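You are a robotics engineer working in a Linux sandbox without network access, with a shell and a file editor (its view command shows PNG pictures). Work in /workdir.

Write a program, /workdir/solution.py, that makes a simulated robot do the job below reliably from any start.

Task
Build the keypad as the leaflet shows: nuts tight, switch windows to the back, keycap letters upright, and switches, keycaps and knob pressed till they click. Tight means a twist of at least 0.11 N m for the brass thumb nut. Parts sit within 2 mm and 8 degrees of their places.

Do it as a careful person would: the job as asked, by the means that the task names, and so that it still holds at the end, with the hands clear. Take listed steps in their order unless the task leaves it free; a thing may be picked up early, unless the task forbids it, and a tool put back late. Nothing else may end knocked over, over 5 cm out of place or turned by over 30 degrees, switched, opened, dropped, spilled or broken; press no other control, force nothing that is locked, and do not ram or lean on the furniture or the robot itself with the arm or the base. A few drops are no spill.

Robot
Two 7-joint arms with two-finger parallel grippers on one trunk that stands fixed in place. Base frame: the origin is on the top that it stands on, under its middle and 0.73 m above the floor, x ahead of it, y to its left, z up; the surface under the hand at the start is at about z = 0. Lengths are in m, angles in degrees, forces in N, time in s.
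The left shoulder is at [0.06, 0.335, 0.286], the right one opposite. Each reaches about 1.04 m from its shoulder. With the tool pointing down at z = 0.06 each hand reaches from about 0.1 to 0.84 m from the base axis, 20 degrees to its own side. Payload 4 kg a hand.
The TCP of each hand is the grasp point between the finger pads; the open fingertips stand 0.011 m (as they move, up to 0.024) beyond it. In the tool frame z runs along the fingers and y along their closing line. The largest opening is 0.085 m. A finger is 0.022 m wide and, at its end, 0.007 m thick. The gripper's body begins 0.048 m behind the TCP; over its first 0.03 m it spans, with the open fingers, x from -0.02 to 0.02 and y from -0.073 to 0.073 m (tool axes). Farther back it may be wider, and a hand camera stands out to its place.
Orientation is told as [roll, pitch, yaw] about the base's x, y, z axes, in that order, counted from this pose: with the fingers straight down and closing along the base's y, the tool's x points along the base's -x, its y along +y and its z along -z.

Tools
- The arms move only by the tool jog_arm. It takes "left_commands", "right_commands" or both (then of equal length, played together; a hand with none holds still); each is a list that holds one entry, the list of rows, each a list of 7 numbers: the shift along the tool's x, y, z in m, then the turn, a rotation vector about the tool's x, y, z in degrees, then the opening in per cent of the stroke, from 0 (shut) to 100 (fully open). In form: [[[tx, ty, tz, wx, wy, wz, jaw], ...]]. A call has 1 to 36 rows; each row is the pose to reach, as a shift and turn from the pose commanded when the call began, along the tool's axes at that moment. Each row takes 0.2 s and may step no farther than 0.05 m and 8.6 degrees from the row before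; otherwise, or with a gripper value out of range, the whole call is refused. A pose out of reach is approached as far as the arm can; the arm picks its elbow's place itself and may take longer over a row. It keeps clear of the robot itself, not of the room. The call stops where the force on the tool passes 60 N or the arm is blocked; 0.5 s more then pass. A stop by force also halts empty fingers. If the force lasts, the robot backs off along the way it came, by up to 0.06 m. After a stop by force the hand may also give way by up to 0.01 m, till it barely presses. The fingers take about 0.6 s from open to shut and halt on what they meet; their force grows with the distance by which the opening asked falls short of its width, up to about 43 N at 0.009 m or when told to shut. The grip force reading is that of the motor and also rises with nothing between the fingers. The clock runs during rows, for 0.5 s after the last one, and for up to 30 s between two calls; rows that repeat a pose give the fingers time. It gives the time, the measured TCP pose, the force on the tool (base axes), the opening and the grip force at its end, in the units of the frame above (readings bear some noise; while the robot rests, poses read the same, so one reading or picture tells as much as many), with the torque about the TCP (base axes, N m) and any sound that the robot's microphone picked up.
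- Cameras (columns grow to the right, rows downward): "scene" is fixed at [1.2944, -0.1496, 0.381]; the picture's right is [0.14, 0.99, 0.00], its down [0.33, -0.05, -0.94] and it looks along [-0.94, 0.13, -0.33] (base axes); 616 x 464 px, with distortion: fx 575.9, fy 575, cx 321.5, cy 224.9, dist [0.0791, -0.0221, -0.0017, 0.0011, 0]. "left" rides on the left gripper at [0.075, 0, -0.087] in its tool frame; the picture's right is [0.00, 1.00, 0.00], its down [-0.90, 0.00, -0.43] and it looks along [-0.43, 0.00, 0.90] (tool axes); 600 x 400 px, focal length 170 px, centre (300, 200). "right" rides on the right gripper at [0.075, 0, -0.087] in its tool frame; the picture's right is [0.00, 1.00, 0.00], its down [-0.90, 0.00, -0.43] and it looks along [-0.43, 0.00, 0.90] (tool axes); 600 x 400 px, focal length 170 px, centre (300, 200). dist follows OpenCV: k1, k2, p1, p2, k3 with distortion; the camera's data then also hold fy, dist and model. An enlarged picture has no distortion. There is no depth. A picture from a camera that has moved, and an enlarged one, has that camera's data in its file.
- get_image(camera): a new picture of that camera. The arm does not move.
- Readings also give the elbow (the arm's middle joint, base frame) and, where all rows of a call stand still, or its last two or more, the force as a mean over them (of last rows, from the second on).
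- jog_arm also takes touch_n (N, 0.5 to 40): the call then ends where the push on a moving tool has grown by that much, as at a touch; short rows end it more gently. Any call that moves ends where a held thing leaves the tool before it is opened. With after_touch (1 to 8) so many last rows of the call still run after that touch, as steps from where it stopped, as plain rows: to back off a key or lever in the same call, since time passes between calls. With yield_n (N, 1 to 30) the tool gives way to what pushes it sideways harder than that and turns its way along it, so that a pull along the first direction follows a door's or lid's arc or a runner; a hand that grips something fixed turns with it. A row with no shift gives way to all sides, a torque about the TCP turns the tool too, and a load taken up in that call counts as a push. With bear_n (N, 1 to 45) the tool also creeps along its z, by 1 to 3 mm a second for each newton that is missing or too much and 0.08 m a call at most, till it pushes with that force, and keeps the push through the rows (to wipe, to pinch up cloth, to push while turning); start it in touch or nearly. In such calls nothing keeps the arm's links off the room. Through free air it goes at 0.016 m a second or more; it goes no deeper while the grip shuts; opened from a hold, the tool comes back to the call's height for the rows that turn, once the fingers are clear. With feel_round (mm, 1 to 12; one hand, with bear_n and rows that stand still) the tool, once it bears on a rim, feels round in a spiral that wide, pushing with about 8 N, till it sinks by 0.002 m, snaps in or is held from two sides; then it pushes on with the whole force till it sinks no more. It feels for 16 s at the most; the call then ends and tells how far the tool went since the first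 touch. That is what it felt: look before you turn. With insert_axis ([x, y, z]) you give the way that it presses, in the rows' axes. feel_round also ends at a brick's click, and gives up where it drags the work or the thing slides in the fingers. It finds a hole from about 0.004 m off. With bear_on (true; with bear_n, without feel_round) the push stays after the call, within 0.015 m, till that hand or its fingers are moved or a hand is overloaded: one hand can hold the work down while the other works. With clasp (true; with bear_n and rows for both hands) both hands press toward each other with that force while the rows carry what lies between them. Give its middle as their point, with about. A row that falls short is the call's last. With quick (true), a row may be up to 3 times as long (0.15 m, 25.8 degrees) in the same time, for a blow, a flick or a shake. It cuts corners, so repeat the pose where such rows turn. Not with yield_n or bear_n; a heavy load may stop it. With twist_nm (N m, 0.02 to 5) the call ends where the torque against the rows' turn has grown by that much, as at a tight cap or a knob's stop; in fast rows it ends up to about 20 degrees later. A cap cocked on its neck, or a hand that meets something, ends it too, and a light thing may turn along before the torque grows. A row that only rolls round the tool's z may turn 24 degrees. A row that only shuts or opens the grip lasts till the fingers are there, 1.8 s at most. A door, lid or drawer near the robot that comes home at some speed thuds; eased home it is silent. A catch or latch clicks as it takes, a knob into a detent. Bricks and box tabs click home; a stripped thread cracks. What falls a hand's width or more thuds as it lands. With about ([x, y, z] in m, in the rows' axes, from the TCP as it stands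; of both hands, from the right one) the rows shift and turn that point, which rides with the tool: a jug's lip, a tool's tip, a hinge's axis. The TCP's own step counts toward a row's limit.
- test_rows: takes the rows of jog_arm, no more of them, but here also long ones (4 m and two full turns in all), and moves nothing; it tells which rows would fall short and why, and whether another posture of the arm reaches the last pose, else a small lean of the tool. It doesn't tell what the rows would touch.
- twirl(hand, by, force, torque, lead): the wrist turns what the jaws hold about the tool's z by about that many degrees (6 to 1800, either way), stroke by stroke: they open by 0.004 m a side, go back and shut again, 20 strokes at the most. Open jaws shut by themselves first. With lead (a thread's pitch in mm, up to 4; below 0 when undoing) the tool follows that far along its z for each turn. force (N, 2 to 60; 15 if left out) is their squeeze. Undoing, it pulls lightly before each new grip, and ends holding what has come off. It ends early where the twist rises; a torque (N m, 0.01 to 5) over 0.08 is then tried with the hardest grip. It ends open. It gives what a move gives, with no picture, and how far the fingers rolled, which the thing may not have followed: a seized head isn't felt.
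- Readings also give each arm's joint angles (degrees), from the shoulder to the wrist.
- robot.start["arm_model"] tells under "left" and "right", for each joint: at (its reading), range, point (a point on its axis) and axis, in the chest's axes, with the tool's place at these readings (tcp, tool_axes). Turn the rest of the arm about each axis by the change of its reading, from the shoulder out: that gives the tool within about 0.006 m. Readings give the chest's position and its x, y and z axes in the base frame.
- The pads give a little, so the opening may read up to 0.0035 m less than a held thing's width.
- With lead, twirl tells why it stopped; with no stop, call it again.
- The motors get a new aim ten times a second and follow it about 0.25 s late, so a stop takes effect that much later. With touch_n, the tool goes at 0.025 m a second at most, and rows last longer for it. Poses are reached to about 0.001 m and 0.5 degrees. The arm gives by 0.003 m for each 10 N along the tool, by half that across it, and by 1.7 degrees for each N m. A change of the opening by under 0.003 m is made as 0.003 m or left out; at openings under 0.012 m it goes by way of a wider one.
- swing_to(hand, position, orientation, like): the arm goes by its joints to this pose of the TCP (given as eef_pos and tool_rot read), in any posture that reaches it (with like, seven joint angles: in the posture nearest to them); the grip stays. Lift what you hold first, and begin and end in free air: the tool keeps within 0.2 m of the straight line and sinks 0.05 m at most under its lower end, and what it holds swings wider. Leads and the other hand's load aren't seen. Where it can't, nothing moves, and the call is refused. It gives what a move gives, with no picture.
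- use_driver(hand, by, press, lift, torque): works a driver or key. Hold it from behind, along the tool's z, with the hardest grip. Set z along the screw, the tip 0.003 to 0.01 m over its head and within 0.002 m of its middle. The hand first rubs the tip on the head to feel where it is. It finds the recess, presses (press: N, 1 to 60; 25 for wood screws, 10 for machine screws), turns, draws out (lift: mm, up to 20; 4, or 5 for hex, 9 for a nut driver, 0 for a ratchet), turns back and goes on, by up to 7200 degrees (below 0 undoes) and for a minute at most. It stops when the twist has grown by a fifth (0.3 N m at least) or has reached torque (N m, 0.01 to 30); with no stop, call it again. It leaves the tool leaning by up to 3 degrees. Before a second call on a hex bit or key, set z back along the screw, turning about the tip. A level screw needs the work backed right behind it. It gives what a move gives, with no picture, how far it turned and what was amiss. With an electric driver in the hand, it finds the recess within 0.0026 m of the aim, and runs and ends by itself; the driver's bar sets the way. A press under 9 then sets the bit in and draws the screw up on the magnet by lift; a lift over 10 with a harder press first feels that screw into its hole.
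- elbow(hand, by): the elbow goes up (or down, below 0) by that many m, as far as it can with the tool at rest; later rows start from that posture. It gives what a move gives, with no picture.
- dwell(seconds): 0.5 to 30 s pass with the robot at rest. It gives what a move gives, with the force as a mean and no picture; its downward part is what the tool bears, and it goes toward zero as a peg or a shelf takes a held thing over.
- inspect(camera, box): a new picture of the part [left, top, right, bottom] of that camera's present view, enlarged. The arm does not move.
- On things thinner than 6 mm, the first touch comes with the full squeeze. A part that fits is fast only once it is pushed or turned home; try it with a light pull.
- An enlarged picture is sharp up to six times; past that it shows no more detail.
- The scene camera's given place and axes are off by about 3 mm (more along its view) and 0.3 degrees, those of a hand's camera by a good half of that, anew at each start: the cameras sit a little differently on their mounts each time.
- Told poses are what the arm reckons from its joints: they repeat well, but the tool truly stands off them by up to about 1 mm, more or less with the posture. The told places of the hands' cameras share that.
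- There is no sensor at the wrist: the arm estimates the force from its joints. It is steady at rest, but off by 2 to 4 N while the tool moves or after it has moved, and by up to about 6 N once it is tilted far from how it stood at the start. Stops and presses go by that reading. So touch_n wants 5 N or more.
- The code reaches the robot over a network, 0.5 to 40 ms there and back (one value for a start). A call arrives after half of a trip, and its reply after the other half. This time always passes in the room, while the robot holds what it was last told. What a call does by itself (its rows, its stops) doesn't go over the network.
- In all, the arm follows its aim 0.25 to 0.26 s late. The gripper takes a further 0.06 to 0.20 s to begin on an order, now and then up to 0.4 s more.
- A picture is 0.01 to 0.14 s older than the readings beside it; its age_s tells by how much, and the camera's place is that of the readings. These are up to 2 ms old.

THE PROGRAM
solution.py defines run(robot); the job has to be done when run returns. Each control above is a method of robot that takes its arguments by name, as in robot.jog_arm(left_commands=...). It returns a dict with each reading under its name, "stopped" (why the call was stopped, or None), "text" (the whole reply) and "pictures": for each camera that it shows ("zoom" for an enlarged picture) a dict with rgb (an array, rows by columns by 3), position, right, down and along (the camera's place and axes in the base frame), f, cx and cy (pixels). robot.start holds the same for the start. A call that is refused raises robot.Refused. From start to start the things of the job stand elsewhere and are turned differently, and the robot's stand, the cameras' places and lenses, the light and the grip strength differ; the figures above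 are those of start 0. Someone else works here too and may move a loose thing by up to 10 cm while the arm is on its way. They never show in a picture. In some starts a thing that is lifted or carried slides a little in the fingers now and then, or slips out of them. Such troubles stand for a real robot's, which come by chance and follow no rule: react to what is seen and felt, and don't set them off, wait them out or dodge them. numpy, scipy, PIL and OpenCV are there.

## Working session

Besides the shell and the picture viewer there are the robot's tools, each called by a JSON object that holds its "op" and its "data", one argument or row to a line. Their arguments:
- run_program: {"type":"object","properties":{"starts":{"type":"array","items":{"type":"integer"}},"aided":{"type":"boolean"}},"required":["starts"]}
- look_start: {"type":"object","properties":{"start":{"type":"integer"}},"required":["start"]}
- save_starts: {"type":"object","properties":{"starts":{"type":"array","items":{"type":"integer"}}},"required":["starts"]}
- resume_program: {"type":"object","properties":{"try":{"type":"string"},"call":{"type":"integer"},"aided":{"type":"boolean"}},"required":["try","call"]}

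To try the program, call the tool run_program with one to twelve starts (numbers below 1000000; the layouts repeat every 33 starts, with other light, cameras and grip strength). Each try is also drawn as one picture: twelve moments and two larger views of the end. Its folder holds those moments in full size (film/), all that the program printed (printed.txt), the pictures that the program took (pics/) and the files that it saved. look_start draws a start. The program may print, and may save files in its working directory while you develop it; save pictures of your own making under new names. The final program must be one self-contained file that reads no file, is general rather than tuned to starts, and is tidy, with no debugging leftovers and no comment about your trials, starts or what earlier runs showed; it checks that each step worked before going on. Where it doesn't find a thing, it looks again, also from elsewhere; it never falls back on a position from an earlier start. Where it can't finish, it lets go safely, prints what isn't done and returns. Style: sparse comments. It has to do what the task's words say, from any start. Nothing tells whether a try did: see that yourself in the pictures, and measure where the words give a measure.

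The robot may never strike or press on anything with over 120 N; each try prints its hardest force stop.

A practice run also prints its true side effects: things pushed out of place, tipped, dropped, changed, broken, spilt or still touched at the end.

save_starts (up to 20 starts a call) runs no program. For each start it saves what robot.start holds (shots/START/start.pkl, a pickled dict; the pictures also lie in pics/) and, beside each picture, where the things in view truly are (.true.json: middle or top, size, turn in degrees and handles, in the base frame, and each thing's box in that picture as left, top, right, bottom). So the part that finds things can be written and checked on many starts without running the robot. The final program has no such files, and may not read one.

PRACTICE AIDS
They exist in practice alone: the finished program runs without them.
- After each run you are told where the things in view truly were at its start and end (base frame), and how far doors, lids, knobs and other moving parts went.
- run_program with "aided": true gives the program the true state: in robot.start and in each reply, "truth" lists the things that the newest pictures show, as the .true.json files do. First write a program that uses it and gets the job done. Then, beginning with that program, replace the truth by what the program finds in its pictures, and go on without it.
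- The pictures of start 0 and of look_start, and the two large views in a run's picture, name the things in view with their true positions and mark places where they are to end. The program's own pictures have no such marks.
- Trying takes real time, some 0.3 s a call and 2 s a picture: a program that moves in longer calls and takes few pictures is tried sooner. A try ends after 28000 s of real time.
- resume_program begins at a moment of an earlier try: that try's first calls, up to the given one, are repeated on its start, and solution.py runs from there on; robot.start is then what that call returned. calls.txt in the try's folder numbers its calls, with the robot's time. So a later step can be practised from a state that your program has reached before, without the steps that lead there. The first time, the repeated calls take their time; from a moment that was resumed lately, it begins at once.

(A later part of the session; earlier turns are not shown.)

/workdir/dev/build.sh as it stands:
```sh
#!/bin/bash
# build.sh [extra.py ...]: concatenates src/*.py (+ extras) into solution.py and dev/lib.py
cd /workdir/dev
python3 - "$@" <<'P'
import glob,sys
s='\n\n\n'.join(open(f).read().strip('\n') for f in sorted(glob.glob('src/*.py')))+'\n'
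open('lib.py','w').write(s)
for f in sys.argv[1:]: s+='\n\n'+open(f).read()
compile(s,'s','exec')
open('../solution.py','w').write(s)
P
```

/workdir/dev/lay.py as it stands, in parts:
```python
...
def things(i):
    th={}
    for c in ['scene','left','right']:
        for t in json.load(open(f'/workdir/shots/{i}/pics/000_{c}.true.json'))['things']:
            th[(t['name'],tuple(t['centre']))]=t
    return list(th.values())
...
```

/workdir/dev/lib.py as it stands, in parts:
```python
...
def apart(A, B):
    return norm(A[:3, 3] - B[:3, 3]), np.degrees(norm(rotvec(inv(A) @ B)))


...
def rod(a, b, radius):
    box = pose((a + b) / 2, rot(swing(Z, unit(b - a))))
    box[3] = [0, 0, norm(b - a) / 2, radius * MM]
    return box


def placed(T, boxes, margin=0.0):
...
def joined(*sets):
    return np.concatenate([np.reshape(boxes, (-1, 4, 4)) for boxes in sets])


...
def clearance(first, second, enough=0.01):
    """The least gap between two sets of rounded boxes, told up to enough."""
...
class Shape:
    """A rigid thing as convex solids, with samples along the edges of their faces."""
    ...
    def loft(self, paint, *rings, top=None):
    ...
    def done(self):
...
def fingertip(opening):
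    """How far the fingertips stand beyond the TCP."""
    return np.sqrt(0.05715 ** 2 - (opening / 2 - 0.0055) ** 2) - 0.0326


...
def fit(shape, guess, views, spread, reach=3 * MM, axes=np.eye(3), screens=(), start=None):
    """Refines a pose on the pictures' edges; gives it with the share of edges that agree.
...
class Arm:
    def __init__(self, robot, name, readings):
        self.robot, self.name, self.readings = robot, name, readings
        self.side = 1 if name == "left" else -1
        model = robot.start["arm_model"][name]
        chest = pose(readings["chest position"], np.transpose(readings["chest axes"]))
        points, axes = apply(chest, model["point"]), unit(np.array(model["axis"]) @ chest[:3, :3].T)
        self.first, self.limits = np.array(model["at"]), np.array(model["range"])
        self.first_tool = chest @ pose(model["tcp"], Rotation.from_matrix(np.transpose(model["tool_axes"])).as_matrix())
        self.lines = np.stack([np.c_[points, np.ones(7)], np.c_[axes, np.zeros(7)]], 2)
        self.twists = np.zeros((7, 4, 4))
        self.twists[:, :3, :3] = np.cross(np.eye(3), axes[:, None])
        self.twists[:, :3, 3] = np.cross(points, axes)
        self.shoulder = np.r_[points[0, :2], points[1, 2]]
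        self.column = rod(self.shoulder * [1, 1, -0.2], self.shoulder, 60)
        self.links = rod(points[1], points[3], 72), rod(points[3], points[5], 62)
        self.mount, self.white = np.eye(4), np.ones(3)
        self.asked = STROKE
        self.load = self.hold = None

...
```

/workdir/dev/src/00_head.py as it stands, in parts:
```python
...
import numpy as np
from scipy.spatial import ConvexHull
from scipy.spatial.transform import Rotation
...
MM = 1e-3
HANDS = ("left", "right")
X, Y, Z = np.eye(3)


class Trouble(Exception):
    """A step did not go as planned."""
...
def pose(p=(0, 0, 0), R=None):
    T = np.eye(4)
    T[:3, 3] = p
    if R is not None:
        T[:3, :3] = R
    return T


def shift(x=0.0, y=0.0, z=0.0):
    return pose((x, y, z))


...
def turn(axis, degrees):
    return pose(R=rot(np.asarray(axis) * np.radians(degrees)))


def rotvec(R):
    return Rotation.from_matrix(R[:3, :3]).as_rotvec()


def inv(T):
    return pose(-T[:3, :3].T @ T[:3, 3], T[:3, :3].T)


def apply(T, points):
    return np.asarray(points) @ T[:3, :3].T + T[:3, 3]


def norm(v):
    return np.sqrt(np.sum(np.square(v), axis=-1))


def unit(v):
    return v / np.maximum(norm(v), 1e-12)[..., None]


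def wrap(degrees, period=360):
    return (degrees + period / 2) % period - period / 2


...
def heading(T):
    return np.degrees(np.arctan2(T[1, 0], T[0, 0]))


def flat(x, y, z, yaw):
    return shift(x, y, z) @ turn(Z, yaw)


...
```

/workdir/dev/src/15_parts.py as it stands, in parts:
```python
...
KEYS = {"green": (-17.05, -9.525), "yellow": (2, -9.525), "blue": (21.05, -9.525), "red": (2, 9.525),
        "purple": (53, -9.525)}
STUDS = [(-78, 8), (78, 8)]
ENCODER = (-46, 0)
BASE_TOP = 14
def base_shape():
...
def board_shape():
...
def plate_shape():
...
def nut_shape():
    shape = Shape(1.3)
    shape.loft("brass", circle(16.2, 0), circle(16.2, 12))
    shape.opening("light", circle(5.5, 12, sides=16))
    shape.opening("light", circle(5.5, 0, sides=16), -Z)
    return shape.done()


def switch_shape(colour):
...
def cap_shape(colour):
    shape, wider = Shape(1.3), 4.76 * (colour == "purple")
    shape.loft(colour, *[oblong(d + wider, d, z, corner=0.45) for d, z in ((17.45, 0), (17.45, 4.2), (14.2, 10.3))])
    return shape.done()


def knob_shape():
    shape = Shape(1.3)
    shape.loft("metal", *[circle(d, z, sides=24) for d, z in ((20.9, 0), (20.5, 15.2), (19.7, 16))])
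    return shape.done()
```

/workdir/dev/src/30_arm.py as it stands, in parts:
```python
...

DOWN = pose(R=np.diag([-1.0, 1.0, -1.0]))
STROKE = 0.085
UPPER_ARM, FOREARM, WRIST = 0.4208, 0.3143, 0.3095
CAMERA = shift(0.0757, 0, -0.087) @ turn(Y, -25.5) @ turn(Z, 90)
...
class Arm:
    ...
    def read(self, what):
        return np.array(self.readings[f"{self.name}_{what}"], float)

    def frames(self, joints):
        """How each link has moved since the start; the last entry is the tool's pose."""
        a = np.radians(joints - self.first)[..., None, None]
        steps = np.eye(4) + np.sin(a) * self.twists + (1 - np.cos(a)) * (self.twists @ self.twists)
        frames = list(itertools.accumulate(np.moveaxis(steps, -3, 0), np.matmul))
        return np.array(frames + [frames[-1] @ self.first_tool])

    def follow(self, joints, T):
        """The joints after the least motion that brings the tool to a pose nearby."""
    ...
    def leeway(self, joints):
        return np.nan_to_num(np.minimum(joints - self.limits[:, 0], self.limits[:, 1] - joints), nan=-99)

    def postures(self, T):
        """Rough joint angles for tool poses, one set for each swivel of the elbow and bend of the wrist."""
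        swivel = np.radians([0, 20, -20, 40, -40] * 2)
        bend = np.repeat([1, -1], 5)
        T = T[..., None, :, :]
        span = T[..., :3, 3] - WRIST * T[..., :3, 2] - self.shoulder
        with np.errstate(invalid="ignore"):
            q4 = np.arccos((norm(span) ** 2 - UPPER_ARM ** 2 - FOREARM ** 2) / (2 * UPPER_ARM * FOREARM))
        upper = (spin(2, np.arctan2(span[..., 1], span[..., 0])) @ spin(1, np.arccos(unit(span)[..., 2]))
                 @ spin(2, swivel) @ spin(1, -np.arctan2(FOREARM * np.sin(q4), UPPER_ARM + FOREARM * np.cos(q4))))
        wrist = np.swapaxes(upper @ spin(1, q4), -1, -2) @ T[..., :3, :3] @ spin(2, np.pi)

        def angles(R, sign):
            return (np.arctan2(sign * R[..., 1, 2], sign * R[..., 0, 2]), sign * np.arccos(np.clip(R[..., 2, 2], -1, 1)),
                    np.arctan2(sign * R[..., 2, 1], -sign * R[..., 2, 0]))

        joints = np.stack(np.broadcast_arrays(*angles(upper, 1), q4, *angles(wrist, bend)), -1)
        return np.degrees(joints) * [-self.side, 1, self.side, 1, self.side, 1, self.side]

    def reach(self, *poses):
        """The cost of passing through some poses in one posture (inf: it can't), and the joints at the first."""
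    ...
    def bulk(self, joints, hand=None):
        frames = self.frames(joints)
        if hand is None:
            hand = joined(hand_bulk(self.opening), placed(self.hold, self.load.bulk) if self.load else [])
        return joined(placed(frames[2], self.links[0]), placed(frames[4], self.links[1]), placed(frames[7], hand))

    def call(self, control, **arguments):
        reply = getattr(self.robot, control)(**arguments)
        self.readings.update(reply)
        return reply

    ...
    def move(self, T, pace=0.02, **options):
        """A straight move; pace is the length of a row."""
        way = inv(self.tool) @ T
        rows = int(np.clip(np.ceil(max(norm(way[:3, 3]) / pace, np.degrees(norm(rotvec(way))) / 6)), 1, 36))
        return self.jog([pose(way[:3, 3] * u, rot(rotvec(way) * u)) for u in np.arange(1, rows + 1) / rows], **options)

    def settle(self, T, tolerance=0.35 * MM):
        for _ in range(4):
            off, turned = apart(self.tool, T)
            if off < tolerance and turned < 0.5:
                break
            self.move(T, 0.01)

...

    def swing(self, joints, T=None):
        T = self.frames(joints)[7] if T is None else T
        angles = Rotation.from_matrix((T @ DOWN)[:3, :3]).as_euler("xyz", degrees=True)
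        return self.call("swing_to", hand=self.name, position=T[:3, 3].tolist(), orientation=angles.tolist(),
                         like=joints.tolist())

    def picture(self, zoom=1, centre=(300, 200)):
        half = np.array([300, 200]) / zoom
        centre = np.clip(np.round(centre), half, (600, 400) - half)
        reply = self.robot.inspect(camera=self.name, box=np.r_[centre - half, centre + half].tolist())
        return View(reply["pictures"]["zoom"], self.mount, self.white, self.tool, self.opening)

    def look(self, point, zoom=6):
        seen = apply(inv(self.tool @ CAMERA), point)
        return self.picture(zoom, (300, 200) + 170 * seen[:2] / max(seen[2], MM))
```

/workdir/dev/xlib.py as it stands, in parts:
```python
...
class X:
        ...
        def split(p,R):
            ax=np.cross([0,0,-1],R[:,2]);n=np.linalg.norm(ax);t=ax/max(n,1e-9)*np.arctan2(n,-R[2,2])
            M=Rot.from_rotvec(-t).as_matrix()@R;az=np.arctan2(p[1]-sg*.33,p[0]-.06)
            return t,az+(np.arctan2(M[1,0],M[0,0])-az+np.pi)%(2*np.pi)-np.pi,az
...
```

```bash
cd /workdir/dev; df -h /workdir | tail -1; du -sh ../runs/010_start15; head -5 ../runs/010_start15/calls.txt; cat >> src/15_parts.py <<'E'


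def pads_shape(opening):
    """The finger pads in the tool frame, with only those edges that stand free in the hand's picture."""
    shape, tip, inner = Shape(0.5), fingertip(opening) / MM + 0.15, opening / 2 / MM + 0.1
    side = [(10.85, tip - 37.3)] + [(6.55 + 4.3 * np.cos(a), tip - 4.3 + 4.3 * np.sin(a))
                                    for a in np.linspace(0, np.pi / 2, 5)]
    profile = side + [(-x, z) for x, z in side[::-1]]
    for faces in ((inner + 6.7, inner), (-inner, -inner - 6.7)):
        shape.loft("dark", *[np.array([(x, y, z) for x, z in profile]) * MM for y in faces])
    shape.samples = [s for s in shape.samples if s[0][2] / MM > tip - (35 if s[0][0] < 0 else 10)]
    return shape.done()


def pinches(width, yaws, centre, face, pitches, depths, offsets=(0,), extra=0.0):
    """Grips on two opposite faces of the given half sizes: tool pose, width and cost of each."""
    points = np.array([(u, 0, v) for u in np.linspace(-1, 1, 9) * face[0] for v in np.linspace(-1, 1, 7) * face[1]]) * MM
    tip, grips = fingertip(width * MM), []
    for pitch, depth, offset in itertools.product(pitches, depths, offsets):
        tool = turn(Y, pitch) @ DOWN @ shift(offset * MM, 0, depth * MM - tip)
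        x, _, z = apply(inv(tool), points).T
        covered = np.mean((np.abs(x) < 0.0105) & (z < tip))
        cost = extra + 3 * (1 - covered) + abs(offset) / 8 + abs(wrap(pitch, 90)) / 30
        if covered > 0.2:
            grips += [(pose(np.array(centre) * MM) @ turn(Z, yaw) @ tool, width * MM, cost) for yaw in yaws]
    return grips


class Part:
    """seat is its place on the base, at is where it was last seen.

    tilts are the ways it can lie, from upright to the worst; twins are the turns that leave it the same.
    """

    def __init__(self, name, paint, shape, seat, grips, tilts=(0,), twins=(np.eye(4),)):
        self.name, self.kind, self.paint, self.shape = name, name.split()[-1], paint, shape
        self.seat = pose(np.array(seat) * MM)
        self.grips, self.widths, self.costs = (np.array(column) for column in zip(*grips))
        self.tilts, self.twins = tilts, np.array(twins)
        self.bulk = np.array([bulk(*np.c_[points.min(0), points.max(0)] / MM) for points, _ in shape.solids])
        self.small = shape.half[0] < 0.02
        self.at, self.mounted = None, False

    def lying(self, tilt, side=0):
        """Its pose when it lies with that tilt over the origin."""
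        T = turn(X, tilt) @ turn(Z, side) @ pose(-self.shape.middle)
        return shift(z=-self.foot(T)) @ T

    def foot(self, T):
        return apply(T, self.shape.corners)[:, 2].min()

    @property
    def middle(self):
        return apply(self.at, self.shape.middle)


def kit():
    """The base, then the parts in the leaflet's order."""
    square, slants, any_pitch = (0, 90, 180, 270), range(-60, 61, 10), range(-180, 180, 10)
    offsets, round_twins = (0, -2.5, 2.5, -6, 6, -9, 9), [turn(Z, a) for a in range(0, 360, 15)]
    plate_top = BASE_TOP + 1.6 + 5

    def by_sides(width, height, half, depths):
        return [grip for x in range(-75, 76, 15)
                for grip in pinches(width, (0, 180), (x, 0, height), (8, half), slants, depths, (0, -7, 7), abs(x) / 25)]

    def cap_grips(wider):
        return [grip for yaws, more in (((0, 180), 0), ((90, 270), wider))
                for grip in pinches(17.45 + more, yaws, (0, 0, 2.6), (7, 1.6), any_pitch, (0.5, 1.6, 3.5, 6), offsets)]

    nut_grips = pinches(16.2, (0,), (0, 0, 7), (2, 5), any_pitch, (1.5, 3, 5.5), offsets)
    switch_grips = pinches(15.6, square, (0, 0, 8.4), (7, 0.3), any_pitch, (0.4, 2, 4, 6), offsets)
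    return [
        Part("base", "dark", base_shape(), (0, 0, 0), by_sides(56, 8, 5, (2, 5.5))),
        Part("board", "green", board_shape(), (0, 0, BASE_TOP),
             pinches(11.8, square, (*ENCODER, 5), (5.5, 2.5), slants, (0, 1, 2.4), offsets)),
        Part("plate", "light", plate_shape(), (0, 0, BASE_TOP + 1.6), by_sides(52, 3, 2, (0.7, 2, 4))),
        *[Part(f"{side} nut", "brass", nut_shape(), (*stud, plate_top), nut_grips, (0, 90), round_twins)
          for side, stud in zip(HANDS, STUDS)],
        *[Part(f"{colour} switch", colour, switch_shape(colour), (*key, plate_top - 7.8), switch_grips, (0, 104, 142))
          for colour, key in KEYS.items()],
        *[Part(f"{colour} keycap", colour, cap_shape(colour), (*key, plate_top + 6.5),
               cap_grips(4.76 * (colour == "purple")), (0, 105, 180)) for colour, key in KEYS.items()],
        Part("knob", "metal", knob_shape(), (*ENCODER, plate_top + 3),
             pinches(20.8, (0,), (0, 0, 9), (2, 6), any_pitch, (2, 4, 7), offsets), (0, 90, 180), round_twins)]
E
python3 - <<'E'
import re
s=open('src/30_arm.py').read()
s=s.replace('DOWN = pose(R=np.diag([-1.0, 1.0, -1.0]))\n','')
s=s.replace("*angles(upper, 1), q4,","*angles(upper, -np.sign(upper[..., 2, 0])), q4,")
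open('src/30_arm.py','w').write(s)
s=open('src/00_head.py').read()
s=s.replace("X, Y, Z = np.eye(3)\n","X, Y, Z = np.eye(3)\nDOWN = np.diag([-1.0, 1.0, -1.0, 1.0])\n").replace("from scipy.spatial import","from scipy.sparse.csgraph import dijkstra\nfrom scipy.spatial import")
open('src/00_head.py','w').write(s)
E
cat > src/40_bench.py <<'E'
# ---------------------------------------------------------------- getting about

TABLE = bulk(3000, 3000, (-200, 0))
POST = joined([bulk(20, 20, (-40, 15), 32), bulk(0, 0, (0, 70), 45), bulk((-95, 76), 26, (85, 107), 6),
               bulk(0, 0, (0, 1500), 32)])


class Bench:
    """The arms, what is known to stand around them, and the ways in between."""

    def __init__(self, robot):
        self.robot = robot
        readings = dict(robot.start)
        self.arms = [Arm(robot, name, readings) for name in HANDS]
        self.parts = kit()
        self.base = self.parts[0]
        self.fixtures = {"robot": joined(POST, *[arm.column for arm in self.arms])}
        self.spots = []

    def other(self, arm):
        return self.arms[arm is self.arms[0]]

    def obstacles(self, without=None):
        parts = [placed(part.at, part.bulk) for part in self.parts if part.at is not None and part is not without]
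        spots = [placed(pose(spot.point), bulk(6, 6, 6, 7)) for spot in self.spots]
        return joined(TABLE, *self.fixtures.values(), *parts, *spots)

    def route(self, arm, goal, obstacles):
        """Joint waypoints to the goal and the room that they sweep, or None."""
        def raised(joints, height):
            T = arm.frames(joints)[7]
            lift, outward = max(height - T[2, 3], 0), (T[:3, 3] - arm.shoulder) * [1, 1, 0]
            return arm.follow(joints, pose(lift * (Z - unit(outward) * (norm(outward) - 0.4))) @ T)

        def sweep(i, j):
            path = np.linspace(nodes[i], nodes[j], int(lengths[i, j] / 4))
            tcp = arm.frames(path)[7, :, :3, 3]
            if (norm(tcp - np.linspace(tcp[0], tcp[-1], len(tcp))).max() > 0.17
                    or tcp[:, 2].min() < tcp[[0, -1], 2].min() - 0.035):
                return None
            swept = arm.bulk(path)
            return swept if clearance(swept, obstacles) > (first_gap if i == 0 else 0.008) - 0.002 else None

        start = arm.joints
        first_gap = clearance(arm.bulk(start), obstacles, 0.008)
        nodes = [raised(joints, height) for height in (0.1, 0.17, 0.26, 0.36) for joints in (start, (start + goal) / 2, goal)]
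        nodes += [np.array([bearing, 8, 0, 98, 0, 74, joints[6]]) for bearing in (0, 30) for joints in (start, goal)]
        nodes = np.array([start, goal] + [joints for joints in nodes if arm.leeway(joints).min() > 3])
        lengths = np.abs(nodes[:, None] - nodes).max(2) + norm(nodes[:, None, :4] - nodes[:, :4]) / 2 + 20
        checked = {}
        while True:
            before = dijkstra(lengths, indices=0, return_predecessors=True)[1]
            if before[1] < 0:
                return None
            chain = [1]
            while chain[0]:
                chain.insert(0, before[chain[0]])
            legs = list(zip(chain, chain[1:]))
            for leg in legs:
                if leg not in checked:
                    checked[leg] = sweep(*leg)
                if checked[leg] is None:
                    lengths[leg] = np.inf
                    break
            else:
                return nodes[chain[1:]], joined(*[checked[leg] for leg in legs])

    def park(self, arm, room):
        """Takes an arm up and out of the given room."""
        other = self.other(arm)
        obstacles = joined(self.obstacles(), placed(np.eye(4), other.bulk(other.joints), 0.01))
        for gap, (lean, elbow, wrist), bearing in itertools.product(
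                (0.09, 0.03), ((8, 98, 74), (0, 85, 60), (-20, 100, 50)), (-25, 0, -60, -90, 25)):
            joints = np.array([bearing, lean, 0, elbow, 0, wrist, np.clip(arm.joints[6], -90, 90)])
            if clearance(arm.bulk(joints), room, gap) >= gap and clearance(arm.bulk(joints), obstacles) >= 0.01:
                way = self.route(arm, joints, obstacles)
                if way:
                    return self.drive(arm, way[0])
        raise Trouble(f"the {arm.name} arm can't make way")

    def drive(self, arm, waypoints, T=None):
        for k, joints in enumerate(waypoints, 1):
            if arm.swing(joints, T if k == len(waypoints) else None)["stopped"]:
                raise Trouble(f"the {arm.name} arm was stopped on its way")

    def travel(self, arm, T, joints):
        """Brings the tool to a pose in free air, in about the given posture."""
        goal = arm.follow(joints, T)
        way = arm.leeway(goal).min() > 1 and self.route(arm, goal, self.obstacles())
        if not way:
            raise Trouble(f"the {arm.name} arm has no free way")
        other, room = self.other(arm), joined(way[1], placed(shift(z=-0.06), arm.bulk(goal)))
        if clearance(other.bulk(other.joints), room, 0.04) < 0.04:
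            self.park(other, room)
        self.drive(arm, way[0], T)

    def vantage(self, point, distance, arms=None, avoid=()):
        """Takes a hand to where its camera faces a point, if it can from a new side; gives that arm."""
        options = []
        for arm in arms or self.arms:
            across = unit(np.cross(point - arm.shoulder, Z))
            for lean, farther in itertools.product((0, 20, 40, 55, -20), (0, 0.06, 0.14)):
                T = np.array([pose(point) @ turn(across, lean) @ turn(Z, yaw) @ DOWN @ shift(z=0.1 - distance - farther)
                              for yaw in range(0, 360, 30)])
                cost, joints = arm.reach(T)
                cost += np.abs(joints - arm.joints).max(1) / 60 + abs(lean) / 12 + farther * 35
                for eye in avoid:
                    cost += 8 * np.exp(-(norm((T @ CAMERA)[:, :3, 3] - eye) / 0.08) ** 2)
                options += [(c, arm, t, q) for c, t, q in zip(cost, T, joints) if c < np.inf]
        obstacles = self.obstacles()
        for _, arm, T, joints in sorted(options, key=lambda option: option[0]):
            if clearance(arm.bulk(joints), obstacles, 0.015) >= 0.015:
                self.travel(arm, T, joints)
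                return arm
        raise Trouble("no hand can look there")
E
cat > rec.py <<'E'
import pickle,time,traceback
np.set_printoptions(precision=2,suppress=True,linewidth=200)
class Rec:
    def __init__(s,r): s.r=r;s.start=r.start;s.Refused=r.Refused;s.log=[];s.n=0
    def __getattr__(s,n):
        f=getattr(s.r,n)
        def g(**k):
            s.n+=1
            try: r=f(**k)
            except s.Refused as e: s.log.append((n,k,str(e)));raise
            s.log.append((n,k,{**r,'pictures':{c:{a:b for a,b in p.items() if a!='rgb'} for c,p in r.get('pictures',{}).items()}}));s.last=r
            return r
        return g
    def save(s): pickle.dump((s.start,s.log),open('rec.pkl','wb'))
def show(a,tag=''):
    r=a.readings
    extra=[l for l in r['text'].split('\n') if not l.startswith(('left_','right_','chest','clock','left joints allow','right joints allow'))]
    print(tag,'#%d'%a.robot.n,'t',r['clock'],a.tool[:3,3]/MM,'F',a.read('contact_force'),'T',a.read('ft_torque'),'w %.1f'%(a.opening/MM),a.read('grasp_force'),[e[:330] for e in extra])
def truth(B,*names):
    T={}
    for c in ('scene','left','right'):
        for t in B.robot.get_image(camera=c)['truth']: T[t['name'],tuple(t['centre'])]=t
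    for t in T.values():
        if any(n in t['name'] for n in names): print('   truth',t['name'],t['centre'],t['yaw'],t['tilt'],t['foot_top_z'])
    return list(T.values())
NAMES={'base':'keypad base','board':'keypad circuit board','plate':'switch plate','nut':'brass thumb nut','knob':'volume knob'}
def tname(p): return NAMES.get(p.kind) or p.name.replace('switch','key switch')
E
cat > x1.py <<'E'
def calibrate(arm):
    arm.grip(STROKE)
    a=np.median(arm.picture().rgb[40:220,200:400].reshape(-1,3),0);arm.white=a/a.mean()
    view=arm.look(apply(arm.tool,[0,0,-.005]),3);view.free[:]=1
    T,agree=fit(pads_shape(arm.opening),arm.tool,[view],(4,4,4,.2,.2,.2),5*MM)
    arm.mount=inv(view.told)@arm.tool@inv(T)@view.place
    print('mount',arm.mount[:3,3]/MM,np.degrees(rotvec(arm.mount)),agree)
def setup(robot):
    B=Bench(Rec(robot))
    for a in B.arms: calibrate(a)
    T=truth(B)
    for p in B.parts:
        t=[t for t in T if t['name']==tname(p)]
        if t: t=t[p.name=='right nut'];p.at=flat(*t['centre'][:2],t['foot_top_z'][0],t['yaw'])
        else: print('no',p.name)
    return B
def views(a,p,T):
    if p.small: return [a.look(apply(T,p.shape.middle))]
    return [a.look(apply(T,p.shape.middle+X*x),4) for x in (-.065,0,.065)]
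def measure(a,p):
    T,ag=fit(p.shape,p.at,views(a,p,p.at),(5,5,.5,.2,.2,5));print('meas',p.name,T[:3,3]/MM,'%.2f'%heading(T),'d',(T-p.at)[:3,3]/MM,'%.2f'%ag);p.at=T
def inhand(a):
    p=a.load;T0=a.tool@a.hold
    T,ag=fit(p.shape,T0,views(a,p,T0),(2,2,1,3,5,3),axes=a.tool[:3,:3]);H=inv(a.tool)@T
    print('inhand',p.name,(apply(H,p.shape.middle)-apply(a.hold,p.shape.middle))/MM,np.degrees(rotvec(H@inv(a.hold))),'%.2f'%ag);a.hold=H
def pick(B,a,p,G,w,gap=.004):
    up=shift(z=.055);tw=p.twins;S=B.base.at@p.seat
    c=[(a.reach(up@p.at@t@g,p.at@t@g)[0]+a.reach(S@tw@g)[0].min(),i,j) for i,g in enumerate(G) for j,t in enumerate(tw)]
    _,i,j=min(c);G=G[i];p.at=p.at@tw[j];T=p.at@G
    B.travel(a,up@T,a.reach(up@T,T)[1]);measure(a,p);T=p.at@G
    a.grip(w+2*gap);a.move(shift(z=.008)@T);a.settle(T);show(a,'at');a.grip(max(w-.012,0));show(a,'grip')
    a.load,a.hold,p.at=p,inv(a.tool)@p.at,None
    a.move(up@T,.01);inhand(a)
def over(B,a,h,side=0):
    p=a.load;S=B.base.at@p.seat;T=S@p.twins@inv(a.hold);c,q=a.reach(shift(z=.04)@T,T);j=c.argmin()
    B.travel(a,pose(S[:3,1]*side+.04*Z)@T[j],q[j])
    return lambda h: shift(z=h)@B.base.at@p.seat@p.twins[j]@inv(a.hold)
def base(B,a):
    p=B.base;scr=[(a.load.shape,a.tool@a.hold)] if a.load else []
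    top=[q for q in B.parts[:3] if q.mounted or q is p][-1]
    T,ag=fit(top.shape,p.at@top.seat,views(a,top,p.at@top.seat),(3,3,.5,.2,.2,2),screens=scr);T=T@inv(top.seat)
    print('base by',top.name,T[:3,3]/MM,'%.2f'%heading(T),'%.2f'%ag);p.at=T
def release(B,a,gap=.003):
    p=a.load;a.grip(a.opening+2*gap+.001);a.load=None;a.move(shift(z=.05)@a.tool,.01);p.at=B.base.at@p.seat;p.mounted=True
def G(x,y,z,w,yaws): return [shift(x*MM,y*MM,z*MM+fingertip(w))@turn(Z,a)@DOWN for a in yaws]
E
cat > /tmp/x.py <<'E'
def run(robot):
    B=setup(robot);a=B.arms[0];base_,board,plate,n1,n2=B.parts[:5]
    try:
        B.vantage(base_.middle,.2,[a]);measure(a,base_)
        for p,g,w in ((board,G(-46,0,2.6,.0118,(0,180)),.0118),(plate,G(0,0,1,.052,(0,180)),.052)):
            pick(B,a,p,g,w);at=over(B,a,.04,.06);base(B,a);inhand(a)
            h=.032-p.seat[2,3];a.move(at(h+.008));a.settle(at(h+.001));show(a,'over');print((a.tool-at(h+.001))[:3,3]/MM)
            a.move(at(-.003),.002,touch_n=15);show(a,'down');print((a.tool-at(0))[:3,3]/MM);inhand(a);truth(B,tname(p),'base')
            release(B,a);truth(B,tname(p),'base');base(B,a)
        for p in (n2,):
            p.seat=n2.seat
            pick(B,a,p,G(0,0,1.5,.0162,(0,)),.0162);at=over(B,a,.04);base(B,a);inhand(a)
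            a.move(at(.018));a.settle(at(.012));a.move(at(0),.002,touch_n=6);show(a,'down');print((a.tool-at(0))[:3,3]/MM);truth(B,'nut','base')
            for i in range(3):
                r=a.call('twirl',hand=a.name,by=1800,lead=.8,torque=.15);show(a,'twirl');print(r['text'][:50],r['stopped'],a.joints);truth(B,'nut','base')
            release(B,a)
    except Exception: traceback.print_exc()
    B.robot.save()
E
bash build.sh rec.py x1.py /tmp/x.py
```

```text
/dev/vda        252G  1.9G   80G   3% /
39M	../runs/010_start15
1 7.2 s swing_to
2 8.1 s jog_arm
3 8.2 s inspect
4 9.5 s jog_arm
5 9.5 s inspect
```

{"op": "run_program", "data": {
  "starts": [39],
  "aided": true
}}

```text
start 39: the program ran to its end; ended at 4 s after 9 calls; force stops 0; side effects: none; picture: runs/011_start39/film.png
truly, at the start (base frame, m): keypad base middle [0.24, 0.149, 0.016], turned 165.0 degrees; keypad circuit board middle [0.284, 0.342, 0.01], turned -82.0 degrees; switch plate middle [0.428, 0.339, 0.019], turned -81.0 degrees; brass thumb nut middle [0.089, 0.187, 0.006], turned 84.0 degrees; brass thumb nut middle [0.428, 0.148, 0.006], turned -151.0 degrees; yellow key switch middle [0.452, 0.036, 0.009], turned -29.0 degrees; red key switch middle [0.184, -0.312, 0.009], turned 8.0 degrees; green key switch middle [0.316, 0.027, 0.009], turned 62.0 degrees; blue key switch middle [0.442, -0.219, 0.009], turned -8.0 degrees; purple key switch middle [0.425, 0.09, 0.009], turned 95.0 degrees; yellow keycap middle [0.106, 0.04, 0.005], turned -169.0 degrees; red keycap middle [0.453, -0.068, 0.005], turned 86.0 degrees; green keycap middle [0.152, 0.034, 0.005], turned 40.0 degrees; blue keycap middle [0.137, -0.105, 0.005], turned -20.0 degrees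; purple keycap middle [0.226, -0.09, 0.005], turned 145.0 degrees; volume knob middle [0.103, 0.233, 0.008], turned 82.0 degrees
truly, at the end (base frame, m): keypad base middle [0.24, 0.149, 0.016], turned 165.0 degrees; keypad circuit board middle [0.284, 0.342, 0.01], turned -82.0 degrees; switch plate middle [0.428, 0.339, 0.019], turned -81.0 degrees; brass thumb nut middle [0.089, 0.187, 0.006], turned 84.0 degrees; brass thumb nut middle [0.428, 0.148, 0.006], turned -151.0 degrees; yellow key switch middle [0.452, 0.036, 0.009], turned -29.0 degrees; red key switch middle [0.184, -0.312, 0.009], turned 8.0 degrees; green key switch middle [0.316, 0.027, 0.009], turned 62.0 degrees; blue key switch middle [0.442, -0.219, 0.009], turned -8.0 degrees; purple key switch middle [0.425, 0.09, 0.009], turned 95.0 degrees; yellow keycap middle [0.106, 0.04, 0.005], turned -169.0 degrees; red keycap middle [0.453, -0.068, 0.005], turned 86.0 degrees; green keycap middle [0.152, 0.034, 0.005], turned 40.0 degrees; blue keycap middle [0.137, -0.105, 0.005], turned -20.0 degrees; purple keycap middle [0.226, -0.09, 0.005], turned 145.0 degrees; volume knob middle [0.103, 0.233, 0.008], turned 82.0 degrees
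mount [-1.12  1.65  1.93] [0.01 0.05 0.09] 0.9740740740740741
mount [-2.66 -1.21 -0.81] [0.   0.09 0.01] 0.9740740740740741
Traceback (most recent call last):
  File "solution.py", line 943, in run
    B.vantage(base_.middle,.2,[a]);measure(a,base_)
    ~~~~~~~~~^^^^^^^^^^^^^^^^^^^^^
  File "solution.py", line 861, in vantage
    raise Trouble("no hand can look there")
<run_path>.Trouble: no hand can look there
```

```bash
cd /workdir; cat runs/011_start39/printed.txt | cut -c1-420
```

```text
mount [-1.12  1.65  1.93] [0.01 0.05 0.09] 0.9740740740740741
mount [-2.66 -1.21 -0.81] [0.   0.09 0.01] 0.9740740740740741
Traceback (most recent call last):
  File "solution.py", line 943, in run
    B.vantage(base_.middle,.2,[a]);measure(a,base_)
    ~~~~~~~~~^^^^^^^^^^^^^^^^^^^^^
  File "solution.py", line 861, in vantage
    raise Trouble("no hand can look there")
<run_path>.Trouble: no hand can look there
```

```bash
cd /workdir/dev; sed -i 's/self.column = rod(self.shoulder \* \[1, 1, -0.2\], self.shoulder, 60)/self.column = rod(self.shoulder * [1, 1, -0.2], self.shoulder * [1, 1, 0.44], 55)/' src/30_arm.py; bash build.sh rec.py x1.py /tmp/x.py; python3 - <<'E'
from lib import *
import pickle,time
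class R: start=pickle.load(open('../shots/6/start.pkl','rb'))
t=time.time();B=Bench(R);print(time.time()-t,[len(p.grips) for p in B.parts])
a=B.arms[0];print(clearance(a.bulk(a.joints),B.obstacles(),.05))
B.drive=lambda a,w,T=None:print(a.name,np.round(w))
t=time.time();B.vantage(np.array([.24,.149,.016]),.2,[a]);print(time.time()-t)
E
```

```text
1.201037883758545 [1716, 1092, 2574, 756, 756, 3984, 3984, 3984, 3984, 3984, 3984, 3984, 3984, 3984, 3984, 756]
0.03293514935872365
left [[  45.   13.    0.  136.   -0.   31. -105.]]
0.02321934700012207
```

{"op": "run_program", "data": {
  "starts": [39],
  "aided": true
}}

```text
start 39: the program ran to its end; ended at 31 s after 30 calls; force stops 0; side effects: kp board is still touched; picture: runs/012_start39/film.png
truly, at the start (base frame, m): keypad base middle [0.24, 0.149, 0.016], turned 165.0 degrees; keypad circuit board middle [0.284, 0.342, 0.01], turned -82.0 degrees; switch plate middle [0.428, 0.339, 0.019], turned -81.0 degrees; brass thumb nut middle [0.089, 0.187, 0.006], turned 84.0 degrees; brass thumb nut middle [0.428, 0.148, 0.006], turned -151.0 degrees; yellow key switch middle [0.452, 0.036, 0.009], turned -29.0 degrees; red key switch middle [0.184, -0.312, 0.009], turned 8.0 degrees; green key switch middle [0.316, 0.027, 0.009], turned 62.0 degrees; blue key switch middle [0.442, -0.219, 0.009], turned -8.0 degrees; purple key switch middle [0.425, 0.09, 0.009], turned 95.0 degrees; yellow keycap middle [0.106, 0.04, 0.005], turned -169.0 degrees; red keycap middle [0.453, -0.068, 0.005], turned 86.0 degrees; green keycap middle [0.152, 0.034, 0.005], turned 40.0 degrees; blue keycap middle [0.137, -0.105, 0.005], turned -20.0 degrees; purple keycap middle [0.226, -0.09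, 0.005], turned 145.0 degrees; volume knob middle [0.103, 0.233, 0.008], turned 82.0 degrees
truly, at the end (base frame, m): keypad base middle [0.24, 0.149, 0.016], turned 165.0 degrees; keypad circuit board middle [0.285, 0.342, 0.083], turned -83.0 degrees; switch plate middle [0.429, 0.339, 0.019], turned -81.0 degrees; brass thumb nut middle [0.089, 0.187, 0.006], turned 84.0 degrees; brass thumb nut middle [0.428, 0.148, 0.006], turned -151.0 degrees; yellow key switch middle [0.452, 0.036, 0.009], turned -29.0 degrees; red key switch middle [0.184, -0.312, 0.009], turned 8.0 degrees; green key switch middle [0.316, 0.027, 0.009], turned 62.0 degrees; blue key switch middle [0.442, -0.219, 0.009], turned -8.0 degrees; purple key switch middle [0.425, 0.09, 0.009], turned 95.0 degrees; yellow keycap middle [0.106, 0.04, 0.005], turned -169.0 degrees; red keycap middle [0.453, -0.068, 0.005], turned 86.0 degrees; green keycap middle [0.152, 0.034, 0.005], turned 40.0 degrees; blue keycap middle [0.137, -0.105, 0.005], turned -20.0 degrees; purple keycap middle [0.226, -0.09, 0.005], turned 145.0 degrees; volume knob middle [0.103, 0.233, 0.008], turned 82.0 degrees
mount [-1.12  1.65  1.93] [0.01 0.06 0.09] 0.9777777777777777
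mount [-2.66 -1.21 -0.81] [0.   0.09 0.02] 0.9740740740740741
meas base [239.02 149.39  -0.8 ] 165.01 d [-0.98  0.39 -0.8 ] 0.60
meas board [284.29 341.51  -0.17] -82.36 d [ 0.29 -0.49 -0.17] 0.90
at #23 t 26.4 [279.6 387.7  27.3] F [ 0.1 -0.5 -0.5] T [ 0.01  0.1  -0.03] w 20.0 0.0 []
grip #24 t 27.7 [279.7 387.7  27.3] F [ 0.2 -0.4 -0.5] T [ 0.03  0.12 -0.04] w 12.0 37.9 []
inhand board [ 0.33  1.47 -0.02] [-0.2   0.1   0.52] 0.84
Traceback (most recent call last):
  File "solution.py", line 945, in run
    pick(B,a,p,g,w);at=over(B,a,.04,.06);base(B,a);inhand(a)
                       ~~~~^^^^^^^^^^^^^
  File "solution.py", line 928, in over
    B.travel(a,pose(S[:3,1]*side+.04*Z)@T[j],q[j])
    ~~~~~~~~^^^^^^^^^^^^^^^^^^^^^^^^^^^^^^^^^^^^^^
  File "solution.py", line 841, in travel
    self.drive(arm, way[0], T)
    ~~~~~~~~~~^^^^^^^^^^^^^^^^
  File "solution.py", line 829, in drive
    if arm.swing(joints, T if k == len(waypoints) else None)["stopped"]:
       ~~~~~~~~~^^^^^^^^^^^^^^^^^^^^^^^^^^^^^^^^^^^^^^^^^^^^
  File "solution.py", line 733, in swing
    return self.call("swing_to", hand=self.name, position=T[:3, 3].tolist(), orientation=angles.tolist(),
           ~~~~~~~~~^^^^^^^^^^^^^^^^^^^^^^^^^^^^^^^^^^^^^^^^^^^^^^^^^^^^^^^^^^^^^^^^^^^^^^^^^^^^^^^^^^^^^
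  File "solution.py", line 705, in call
    reply = getattr(self.robot, control)(**arguments)
  File "solution.py", line 872, in g
    try: r=f(**k)
           ~^^^^^
Refused: it found no way there; nothing moved
```

```bash
cd /workdir; head -c -1900 runs/012_start39/printed.txt | cut -c1-260
```

```text
(no output)
```

```bash
cd /workdir/dev; cat > rp.py <<'E'
import pickle,glob,cv2,numpy as np,os,sys
np.set_printoptions(precision=2,suppress=True,linewidth=200)
def folder(n): return glob.glob('/workdir/runs/%03d_*'%int(n))[0]
class End(BaseException): pass
class Replay:
    class Refused(Exception): pass
    def __init__(s,n,strict=True):
        s.d=folder(n);s.start,s.log=pickle.load(open(s.d+'/rec.pkl','rb'));s.n=0;s.strict=strict
        files=sorted((f for f in glob.glob(s.d+'/pics/*.png') if not os.path.basename(f).startswith('000_')),key=lambda f:int(os.path.basename(f).split('_')[0]))
        idx=[i for i,(n,k,r) in enumerate(s.log) if not isinstance(r,str) and r['pictures']]
        s.files=dict(zip(idx,files))
        if len(idx)!=len(files): print('pictures',len(idx),'files',len(files))
    def reply(s,i):
        r=s.log[i][2]
        return {**r,'pictures':{c:{**p,'rgb':cv2.imread(s.files[i])[...,::-1].copy()} for c,p in r['pictures'].items()}}
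    def __getattr__(s,name):
        def g(**k):
            if s.n>=len(s.log): raise End('end of log')
            n,k0,r=s.log[s.n]
            if n!=name: raise End(f'diverged at {s.n+1}: {name} vs {n}')
            s.n+=1
            if isinstance(r,str): raise s.Refused(r)
            return s.reply(s.n-1)
        return g
def calls(n,a=1,b=9999):
    R=Replay(n)
    for i,(name,k,r) in enumerate(R.log,1):
        if not a<=i<=b: continue
        if i-1 in R.files: print(i,os.path.basename(R.files[i-1]),k['camera'][0],end=' | ');continue
        h=k.get('hand') or ('left' if 'left_commands' in k else 'right')
        if isinstance(r,str): print('\n',i,name,'REFUSED',r,{a:np.round(b,3) if a!='hand' else b for a,b in k.items()});continue
        extra=[l[:200] for l in r['text'].split('\n') if not l.startswith(('left_','right_','chest','clock','left joints allow','right joints allow'))]
        arg=np.round(r[h+'_joint angles']) if name=='swing_to' else np.round(np.array(k[h+'_commands'][0][-1])*[1e3,1e3,1e3,1,1,1,.85],1) if name=='jog_arm' else ''
        print(i,name[:5],h[0],r['clock'],arg,*[f'{a}={b}' for a,b in k.items() if np.ndim(b)==0 and a!='hand'],'->',np.array(r[h+'_eef_pos'])*1e3,'F',r[h+'_contact_force'],'w%.1f'%(r[h+'_gripper_width']*1e3),*extra)
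if __name__=='__main__': calls(*map(int,sys.argv[1:]))
E
python3 rp.py 12 10; python3 -c "
from rp import *
print(Replay(12).log[24][2]['text'])"
```

```text
10 swing l 8.6 [ 44.  13.  -1. 136.   0.  31. 105.] -> [239.8 148.9 116.5] F [0.4, -1.8, 0.1] w85.1
11 012_zoom.png l | 12 013_zoom.png l | 13 014_zoom.png l | 14 swing l 18.9 [-14.  17.   2. 144.  -2.  19. -80.] -> [277.4 387.7  82.2] F [0.1, -1.1, -0.5] w85.1
15 017_zoom.png l | 16 018_zoom.png l | 17 019_zoom.png l | 18 jog_a l 20.6 [ 0.   0.   0.   0.   0.   0.  19.8] -> [277.5 387.7  82.2] F [0.0, -1.0, -0.4] w19.6
19 jog_a l 23.2 [-0.6  0.5 47.2  0.1  0.1  0.5 19.8] -> [279.6 387.1  35.6] F [-0.3, -1.7, 0.2] w19.6
20 jog_a l 24.0 [ 0.2 -1.4  8.6 -0.2  0.1 -0.  19.8] -> [279.5 387.7  33.4] F [-0.4, -0.7, 0.6] w19.6 left hand out of reach, approached as far as the arm can: row 1 (row 1: joint 4, 7 at its end (1 is at the shoulder); short by 0.007 m and 0.0 degrees)
21 jog_a l 24.8 [-0.5 -1.3  6.4 -0.4 -0.1 -0.2 19.8] -> [280.2 386.9  27.3] F [0.0, 0.1, -0.3] w19.6
22 jog_a l 25.6 [ 0.5 -2.   0.3 -0.4  0.   0.3 19.8] -> [280.2 387.   27.3] F [0.0, 0.1, -0.3] w19.6 left hand out of reach, approached as far as the arm can: row 1 (row 1: joint 4, 7 at its end (1 is at the shoulder); short by 0.004 m and 1.0 degrees)
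23 jog_a l 26.4 [ 0.4 -2.   0.3 -0.4 -0.1  0.3 19.8] -> [279.6 387.7  27.3] F [0.1, -0.5, -0.5] w20.0
24 jog_a l 27.7 [0. 0. 0. 0. 0. 0. 0.] -> [279.7 387.7  27.3] F [0.2, -0.4, -0.5] w12.0
25 jog_a l 29.4 [ -0.4  -2.  -54.7  -0.4   0.   -0.1   0. ] -> [275.8 386.8  81.6] F [-0.5, -0.6, -0.5] w12.0
26 030_zoom.png l | 27 031_zoom.png l | 28 032_zoom.png l | 29 swing l 30.6 [ -71.   48.  -89.  141.   62.   58. -159.] -> [279.6 387.7 100. ] F [-1.4, 0.1, -1.9] w12.0

 30 swing_to REFUSED it found no way there; nothing moved {'hand': 'left', 'position': array([0.27, 0.08, 0.08]), 'orientation': array([ -0.54,  -0.24, 165.39]), 'like': array([ 50.56,  25.13,   0.34, 126.46,   0.31,  28.91, -35.9 ])}
clock: 29.4
left_eef_pos: [0.2758, 0.3868, 0.0816]
left_tool_rot: [0.4, 0.0, -82.5]
left_contact_force: [-0.5, -0.6, -0.5]
left_ft_torque: [0.01, 0.04, -0.16]
left_gripper_width: 0.012
left_grasp_force: 39.0
left_joint angles: [-68.1, 53.8, -88.2, 143.1, 68.0, 60.7, -166.3]
left_elbow: [0.1751, 0.6459, 0.5402]
right_eef_pos: [0.4579, -0.0439, 0.2566]
right_tool_rot: [0.0, -0.1, 0.0]
right_contact_force: [0.3, -0.1, -0.1]
right_ft_torque: [0.01, 0.05, 0.0]
right_gripper_width: 0.0851
right_grasp_force: 0.1
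right_joint angles: [25.8, 27.9, -15.6, 80.3, 7.6, 72.8, 138.0]
right_elbow: [0.2389, -0.25, 0.658]
left joints allow a turn about the tool's z of: [360.0, -110.0]
chest position: [0.0001, 0.0, 0.2856]
chest axes: [[1.0, 0.0, 0.0], [0.0, 1.0, 0.0], [0.0, 0.0, 1.0]]
```

```bash
cd /workdir/dev; python3 - <<'E'
from lay import *
for t in things(31): print(t['name'],t['centre'],t['yaw'],end='; ')
s=open('src/40_bench.py').read()
s=s.replace('''            if arm.swing(joints, T if k == len(waypoints) else None)["stopped"]:
                raise Trouble(f"the {arm.name} arm was stopped on its way")
''','''            arm.swing(joints, T if k == len(waypoints) else None)
''')
open('src/40_bench.py','w').write(s)
s=open('src/30_arm.py').read()
a=s.index('    def swing(self');b=s.index('    def picture(')
s=s[:a]+'''    def swing(self, joints, T=None):
        T = self.frames(joints)[7] if T is None else T
        angles = Rotation.from_matrix((T @ DOWN)[:3, :3]).as_euler("xyz", degrees=True)
        try:
            reply = self.call("swing_to", hand=self.name, position=T[:3, 3].tolist(), orientation=angles.tolist(),
                              like=joints.tolist())
        except self.robot.Refused:
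            way = self.frames(np.linspace(self.joints, joints, int(np.abs(joints - self.joints).max() / 20) + 2))[7]
            for waypoint in [*way[1:-1], T]:
                reply = self.move(waypoint)
                if reply["stopped"]:
                    break
        if reply["stopped"] or apart(self.tool, T)[0] > 0.01:
            raise Trouble(f"the {self.name} arm did not get through")

'''+s[b:]
open('src/30_arm.py','w').write(s)
E
sed -i 's/a=B.arms\[0\];/a=B.arms[1];/; s/traceback.print_exc()/print(traceback.format_exc()[-600:])/' /tmp/x.py; bash build.sh rec.py x1.py /tmp/x.py
```

```text
keypad base [0.357, -0.041, 0.016] -170.0; keypad circuit board [0.172, 0.272, 0.01] 72.0; switch plate [0.392, 0.159, 0.019] -94.0; brass thumb nut [0.487, 0.298, 0.006] -175.0; brass thumb nut [0.214, -0.048, 0.006] -96.0; yellow key switch [0.163, -0.217, 0.009] 161.0; red key switch [0.414, -0.422, 0.009] -49.0; green key switch [0.287, -0.477, 0.009] -108.0; blue key switch [0.145, -0.03, 0.009] 50.0; purple key switch [0.375, 0.029, 0.009] -77.0; yellow keycap [0.435, -0.178, 0.005] 103.0; red keycap [0.413, -0.302, 0.005] -47.0; green keycap [0.395, -0.121, 0.005] -89.0; blue keycap [0.215, -0.267, 0.005] -97.0; purple keycap [0.447, -0.113, 0.005] 168.0; volume knob [0.293, 0.315, 0.008] -105.0; 
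```

{"op": "run_program", "data": {
  "starts": [31],
  "aided": true
}}

```text
start 31: the program ran to its end; ended at 8 s after 13 calls; force stops 0; side effects: none; picture: runs/013_start31/film.png
truly, at the start (base frame, m): keypad base middle [0.357, -0.041, 0.016], turned -170.0 degrees; keypad circuit board middle [0.172, 0.272, 0.01], turned 72.0 degrees; switch plate middle [0.392, 0.159, 0.019], turned -94.0 degrees; brass thumb nut middle [0.487, 0.298, 0.006], turned -175.0 degrees; brass thumb nut middle [0.214, -0.048, 0.006], turned -96.0 degrees; yellow key switch middle [0.163, -0.217, 0.009], turned 161.0 degrees; red key switch middle [0.414, -0.422, 0.009], turned -49.0 degrees; green key switch middle [0.287, -0.477, 0.009], turned -108.0 degrees; blue key switch middle [0.145, -0.03, 0.009], turned 50.0 degrees; purple key switch middle [0.375, 0.029, 0.009], turned -77.0 degrees; yellow keycap middle [0.435, -0.178, 0.005], turned 103.0 degrees; red keycap middle [0.413, -0.302, 0.005], turned -47.0 degrees; green keycap middle [0.395, -0.121, 0.005], turned -89.0 degrees; blue keycap middle [0.215, -0.267, 0.005], turned -97.0 degrees; purple keycap middle [0.447, -0.113, 0.005], turned 168.0 degrees; volume knob middle [0.293, 0.315, 0.008], turned -105.0 degrees
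truly, at the end (base frame, m): keypad base middle [0.357, -0.041, 0.016], turned -170.0 degrees; keypad circuit board middle [0.172, 0.272, 0.01], turned 72.0 degrees; switch plate middle [0.392, 0.159, 0.019], turned -94.0 degrees; brass thumb nut middle [0.487, 0.298, 0.006], turned -175.0 degrees; brass thumb nut middle [0.214, -0.048, 0.006], turned -96.0 degrees; yellow key switch middle [0.163, -0.217, 0.009], turned 161.0 degrees; red key switch middle [0.414, -0.422, 0.009], turned -49.0 degrees; green key switch middle [0.287, -0.477, 0.009], turned -108.0 degrees; blue key switch middle [0.145, -0.03, 0.009], turned 50.0 degrees; purple key switch middle [0.375, 0.029, 0.009], turned -77.0 degrees; yellow keycap middle [0.435, -0.178, 0.005], turned 103.0 degrees; red keycap middle [0.413, -0.302, 0.005], turned -47.0 degrees; green keycap middle [0.395, -0.121, 0.005], turned -89.0 degrees; blue keycap middle [0.215, -0.267, 0.005], turned -97.0 degrees; purple keycap middle [0.447, -0.113, 0.005], turned 168.0 degrees; volume knob middle [0.293, 0.315, 0.008], turned -105.0 degrees
mount [-0.61  0.5  -0.66] [ 0.02 -0.01 -0.05] 0.8888888888888888
mount [0.48 2.19 4.95] [-0.01 -0.01 -0.02] 0.9222222222222223
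meas base [356.58 -40.46  -0.53] -169.64 d [-0.42  0.54 -0.53] 0.73
Traceback (most recent call last):
  File "solution.py", line 953, in run
    pick(B,a,p,g,w);at=over(B,a,.04,.06);base(B,a);inhand(a)
    ~~~~^^^^^^^^^^^
  File "solution.py", line 930, in pick
    B.travel(a,up@T,a.reach(up@T,T)[1]);measure(a,p);T=p.at@G
    ~~~~~~~~^^^^^^^^^^^^^^^^^^^^^^^^^^^
  File "solution.py", line 848, in travel
    self.park(other, room)
    ~~~~~~~~~^^^^^^^^^^^^^
  File "solution.py", line 834, in park
    raise Trouble(f"the {arm.name} arm can't make way")
<run_path>.Trouble: the left arm can't make way
```

```bash
cd /workdir; head -c -1900 runs/013_start31/printed.txt | cut -c1-260
```

```text
(no output)
```

```bash
cd /workdir/dev; cat > sub.py <<'E'
import glob
def sub(old,new,count=1):
    hits=[f for f in glob.glob('/workdir/dev/src/*.py') if old in open(f).read()]
    assert len(hits)==1,(hits,old)
    s=open(hits[0]).read();assert count==0 or s.count(old)==count,(s.count(old),old)
    open(hits[0],'w').write(s.replace(old,new))
def cut(a,b,new):
    hits=[f for f in glob.glob('/workdir/dev/src/*.py') if a in open(f).read()]
    assert len(hits)==1,(hits,a)
    s=open(hits[0]).read();assert s.count(a)==1,a;i=s.index(a);j=s.index(b,i+1) if b else len(s)
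    open(hits[0],'w').write(s[:i]+new+s[j:])
E
python3 - <<'E'
from sub import *
cut("        self.column = rod(","        self.mount,",'''        self.column = rod(self.shoulder * [1, 1, -0.2], self.shoulder, 56)
        self.links = rod(0.62 * points[1] + 0.38 * points[3], points[3], 62), rod(points[3], points[5], 58)
''')
cut("    def park(self","    def drive(",'''    def park(self, arm, room):
        """Takes an arm up and out of the given room."""
        other = self.other(arm)
        obstacles = joined(self.obstacles(), other.bulk(other.joints))
        options = []
        for (lean, elbow, wrist), bearing in itertools.product(
                ((8, 98, 74), (0, 85, 60), (-20, 100, 50), (30, 60, 90)), (-25, 0, -60, -90, 25)):
            joints = np.array([bearing, lean, 0, elbow, 0, wrist, np.clip(arm.joints[6], -90, 90)])
            gap = clearance(arm.bulk(joints), room, 0.1)
            if gap > 0 and clearance(arm.bulk(joints), obstacles, 0.02) >= 0.02:
                options.append((np.abs(joints - arm.joints).max() / 4000 - gap, joints))
        for _, joints in sorted(options, key=lambda option: option[0]):
            way = self.route(arm, joints, obstacles)
            if way:
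                return self.drive(arm, way[0])
        raise Trouble(f"the {arm.name} arm can't make way")

''')
E
bash build.sh rec.py x1.py /tmp/x.py
```

```text
(no output)
```

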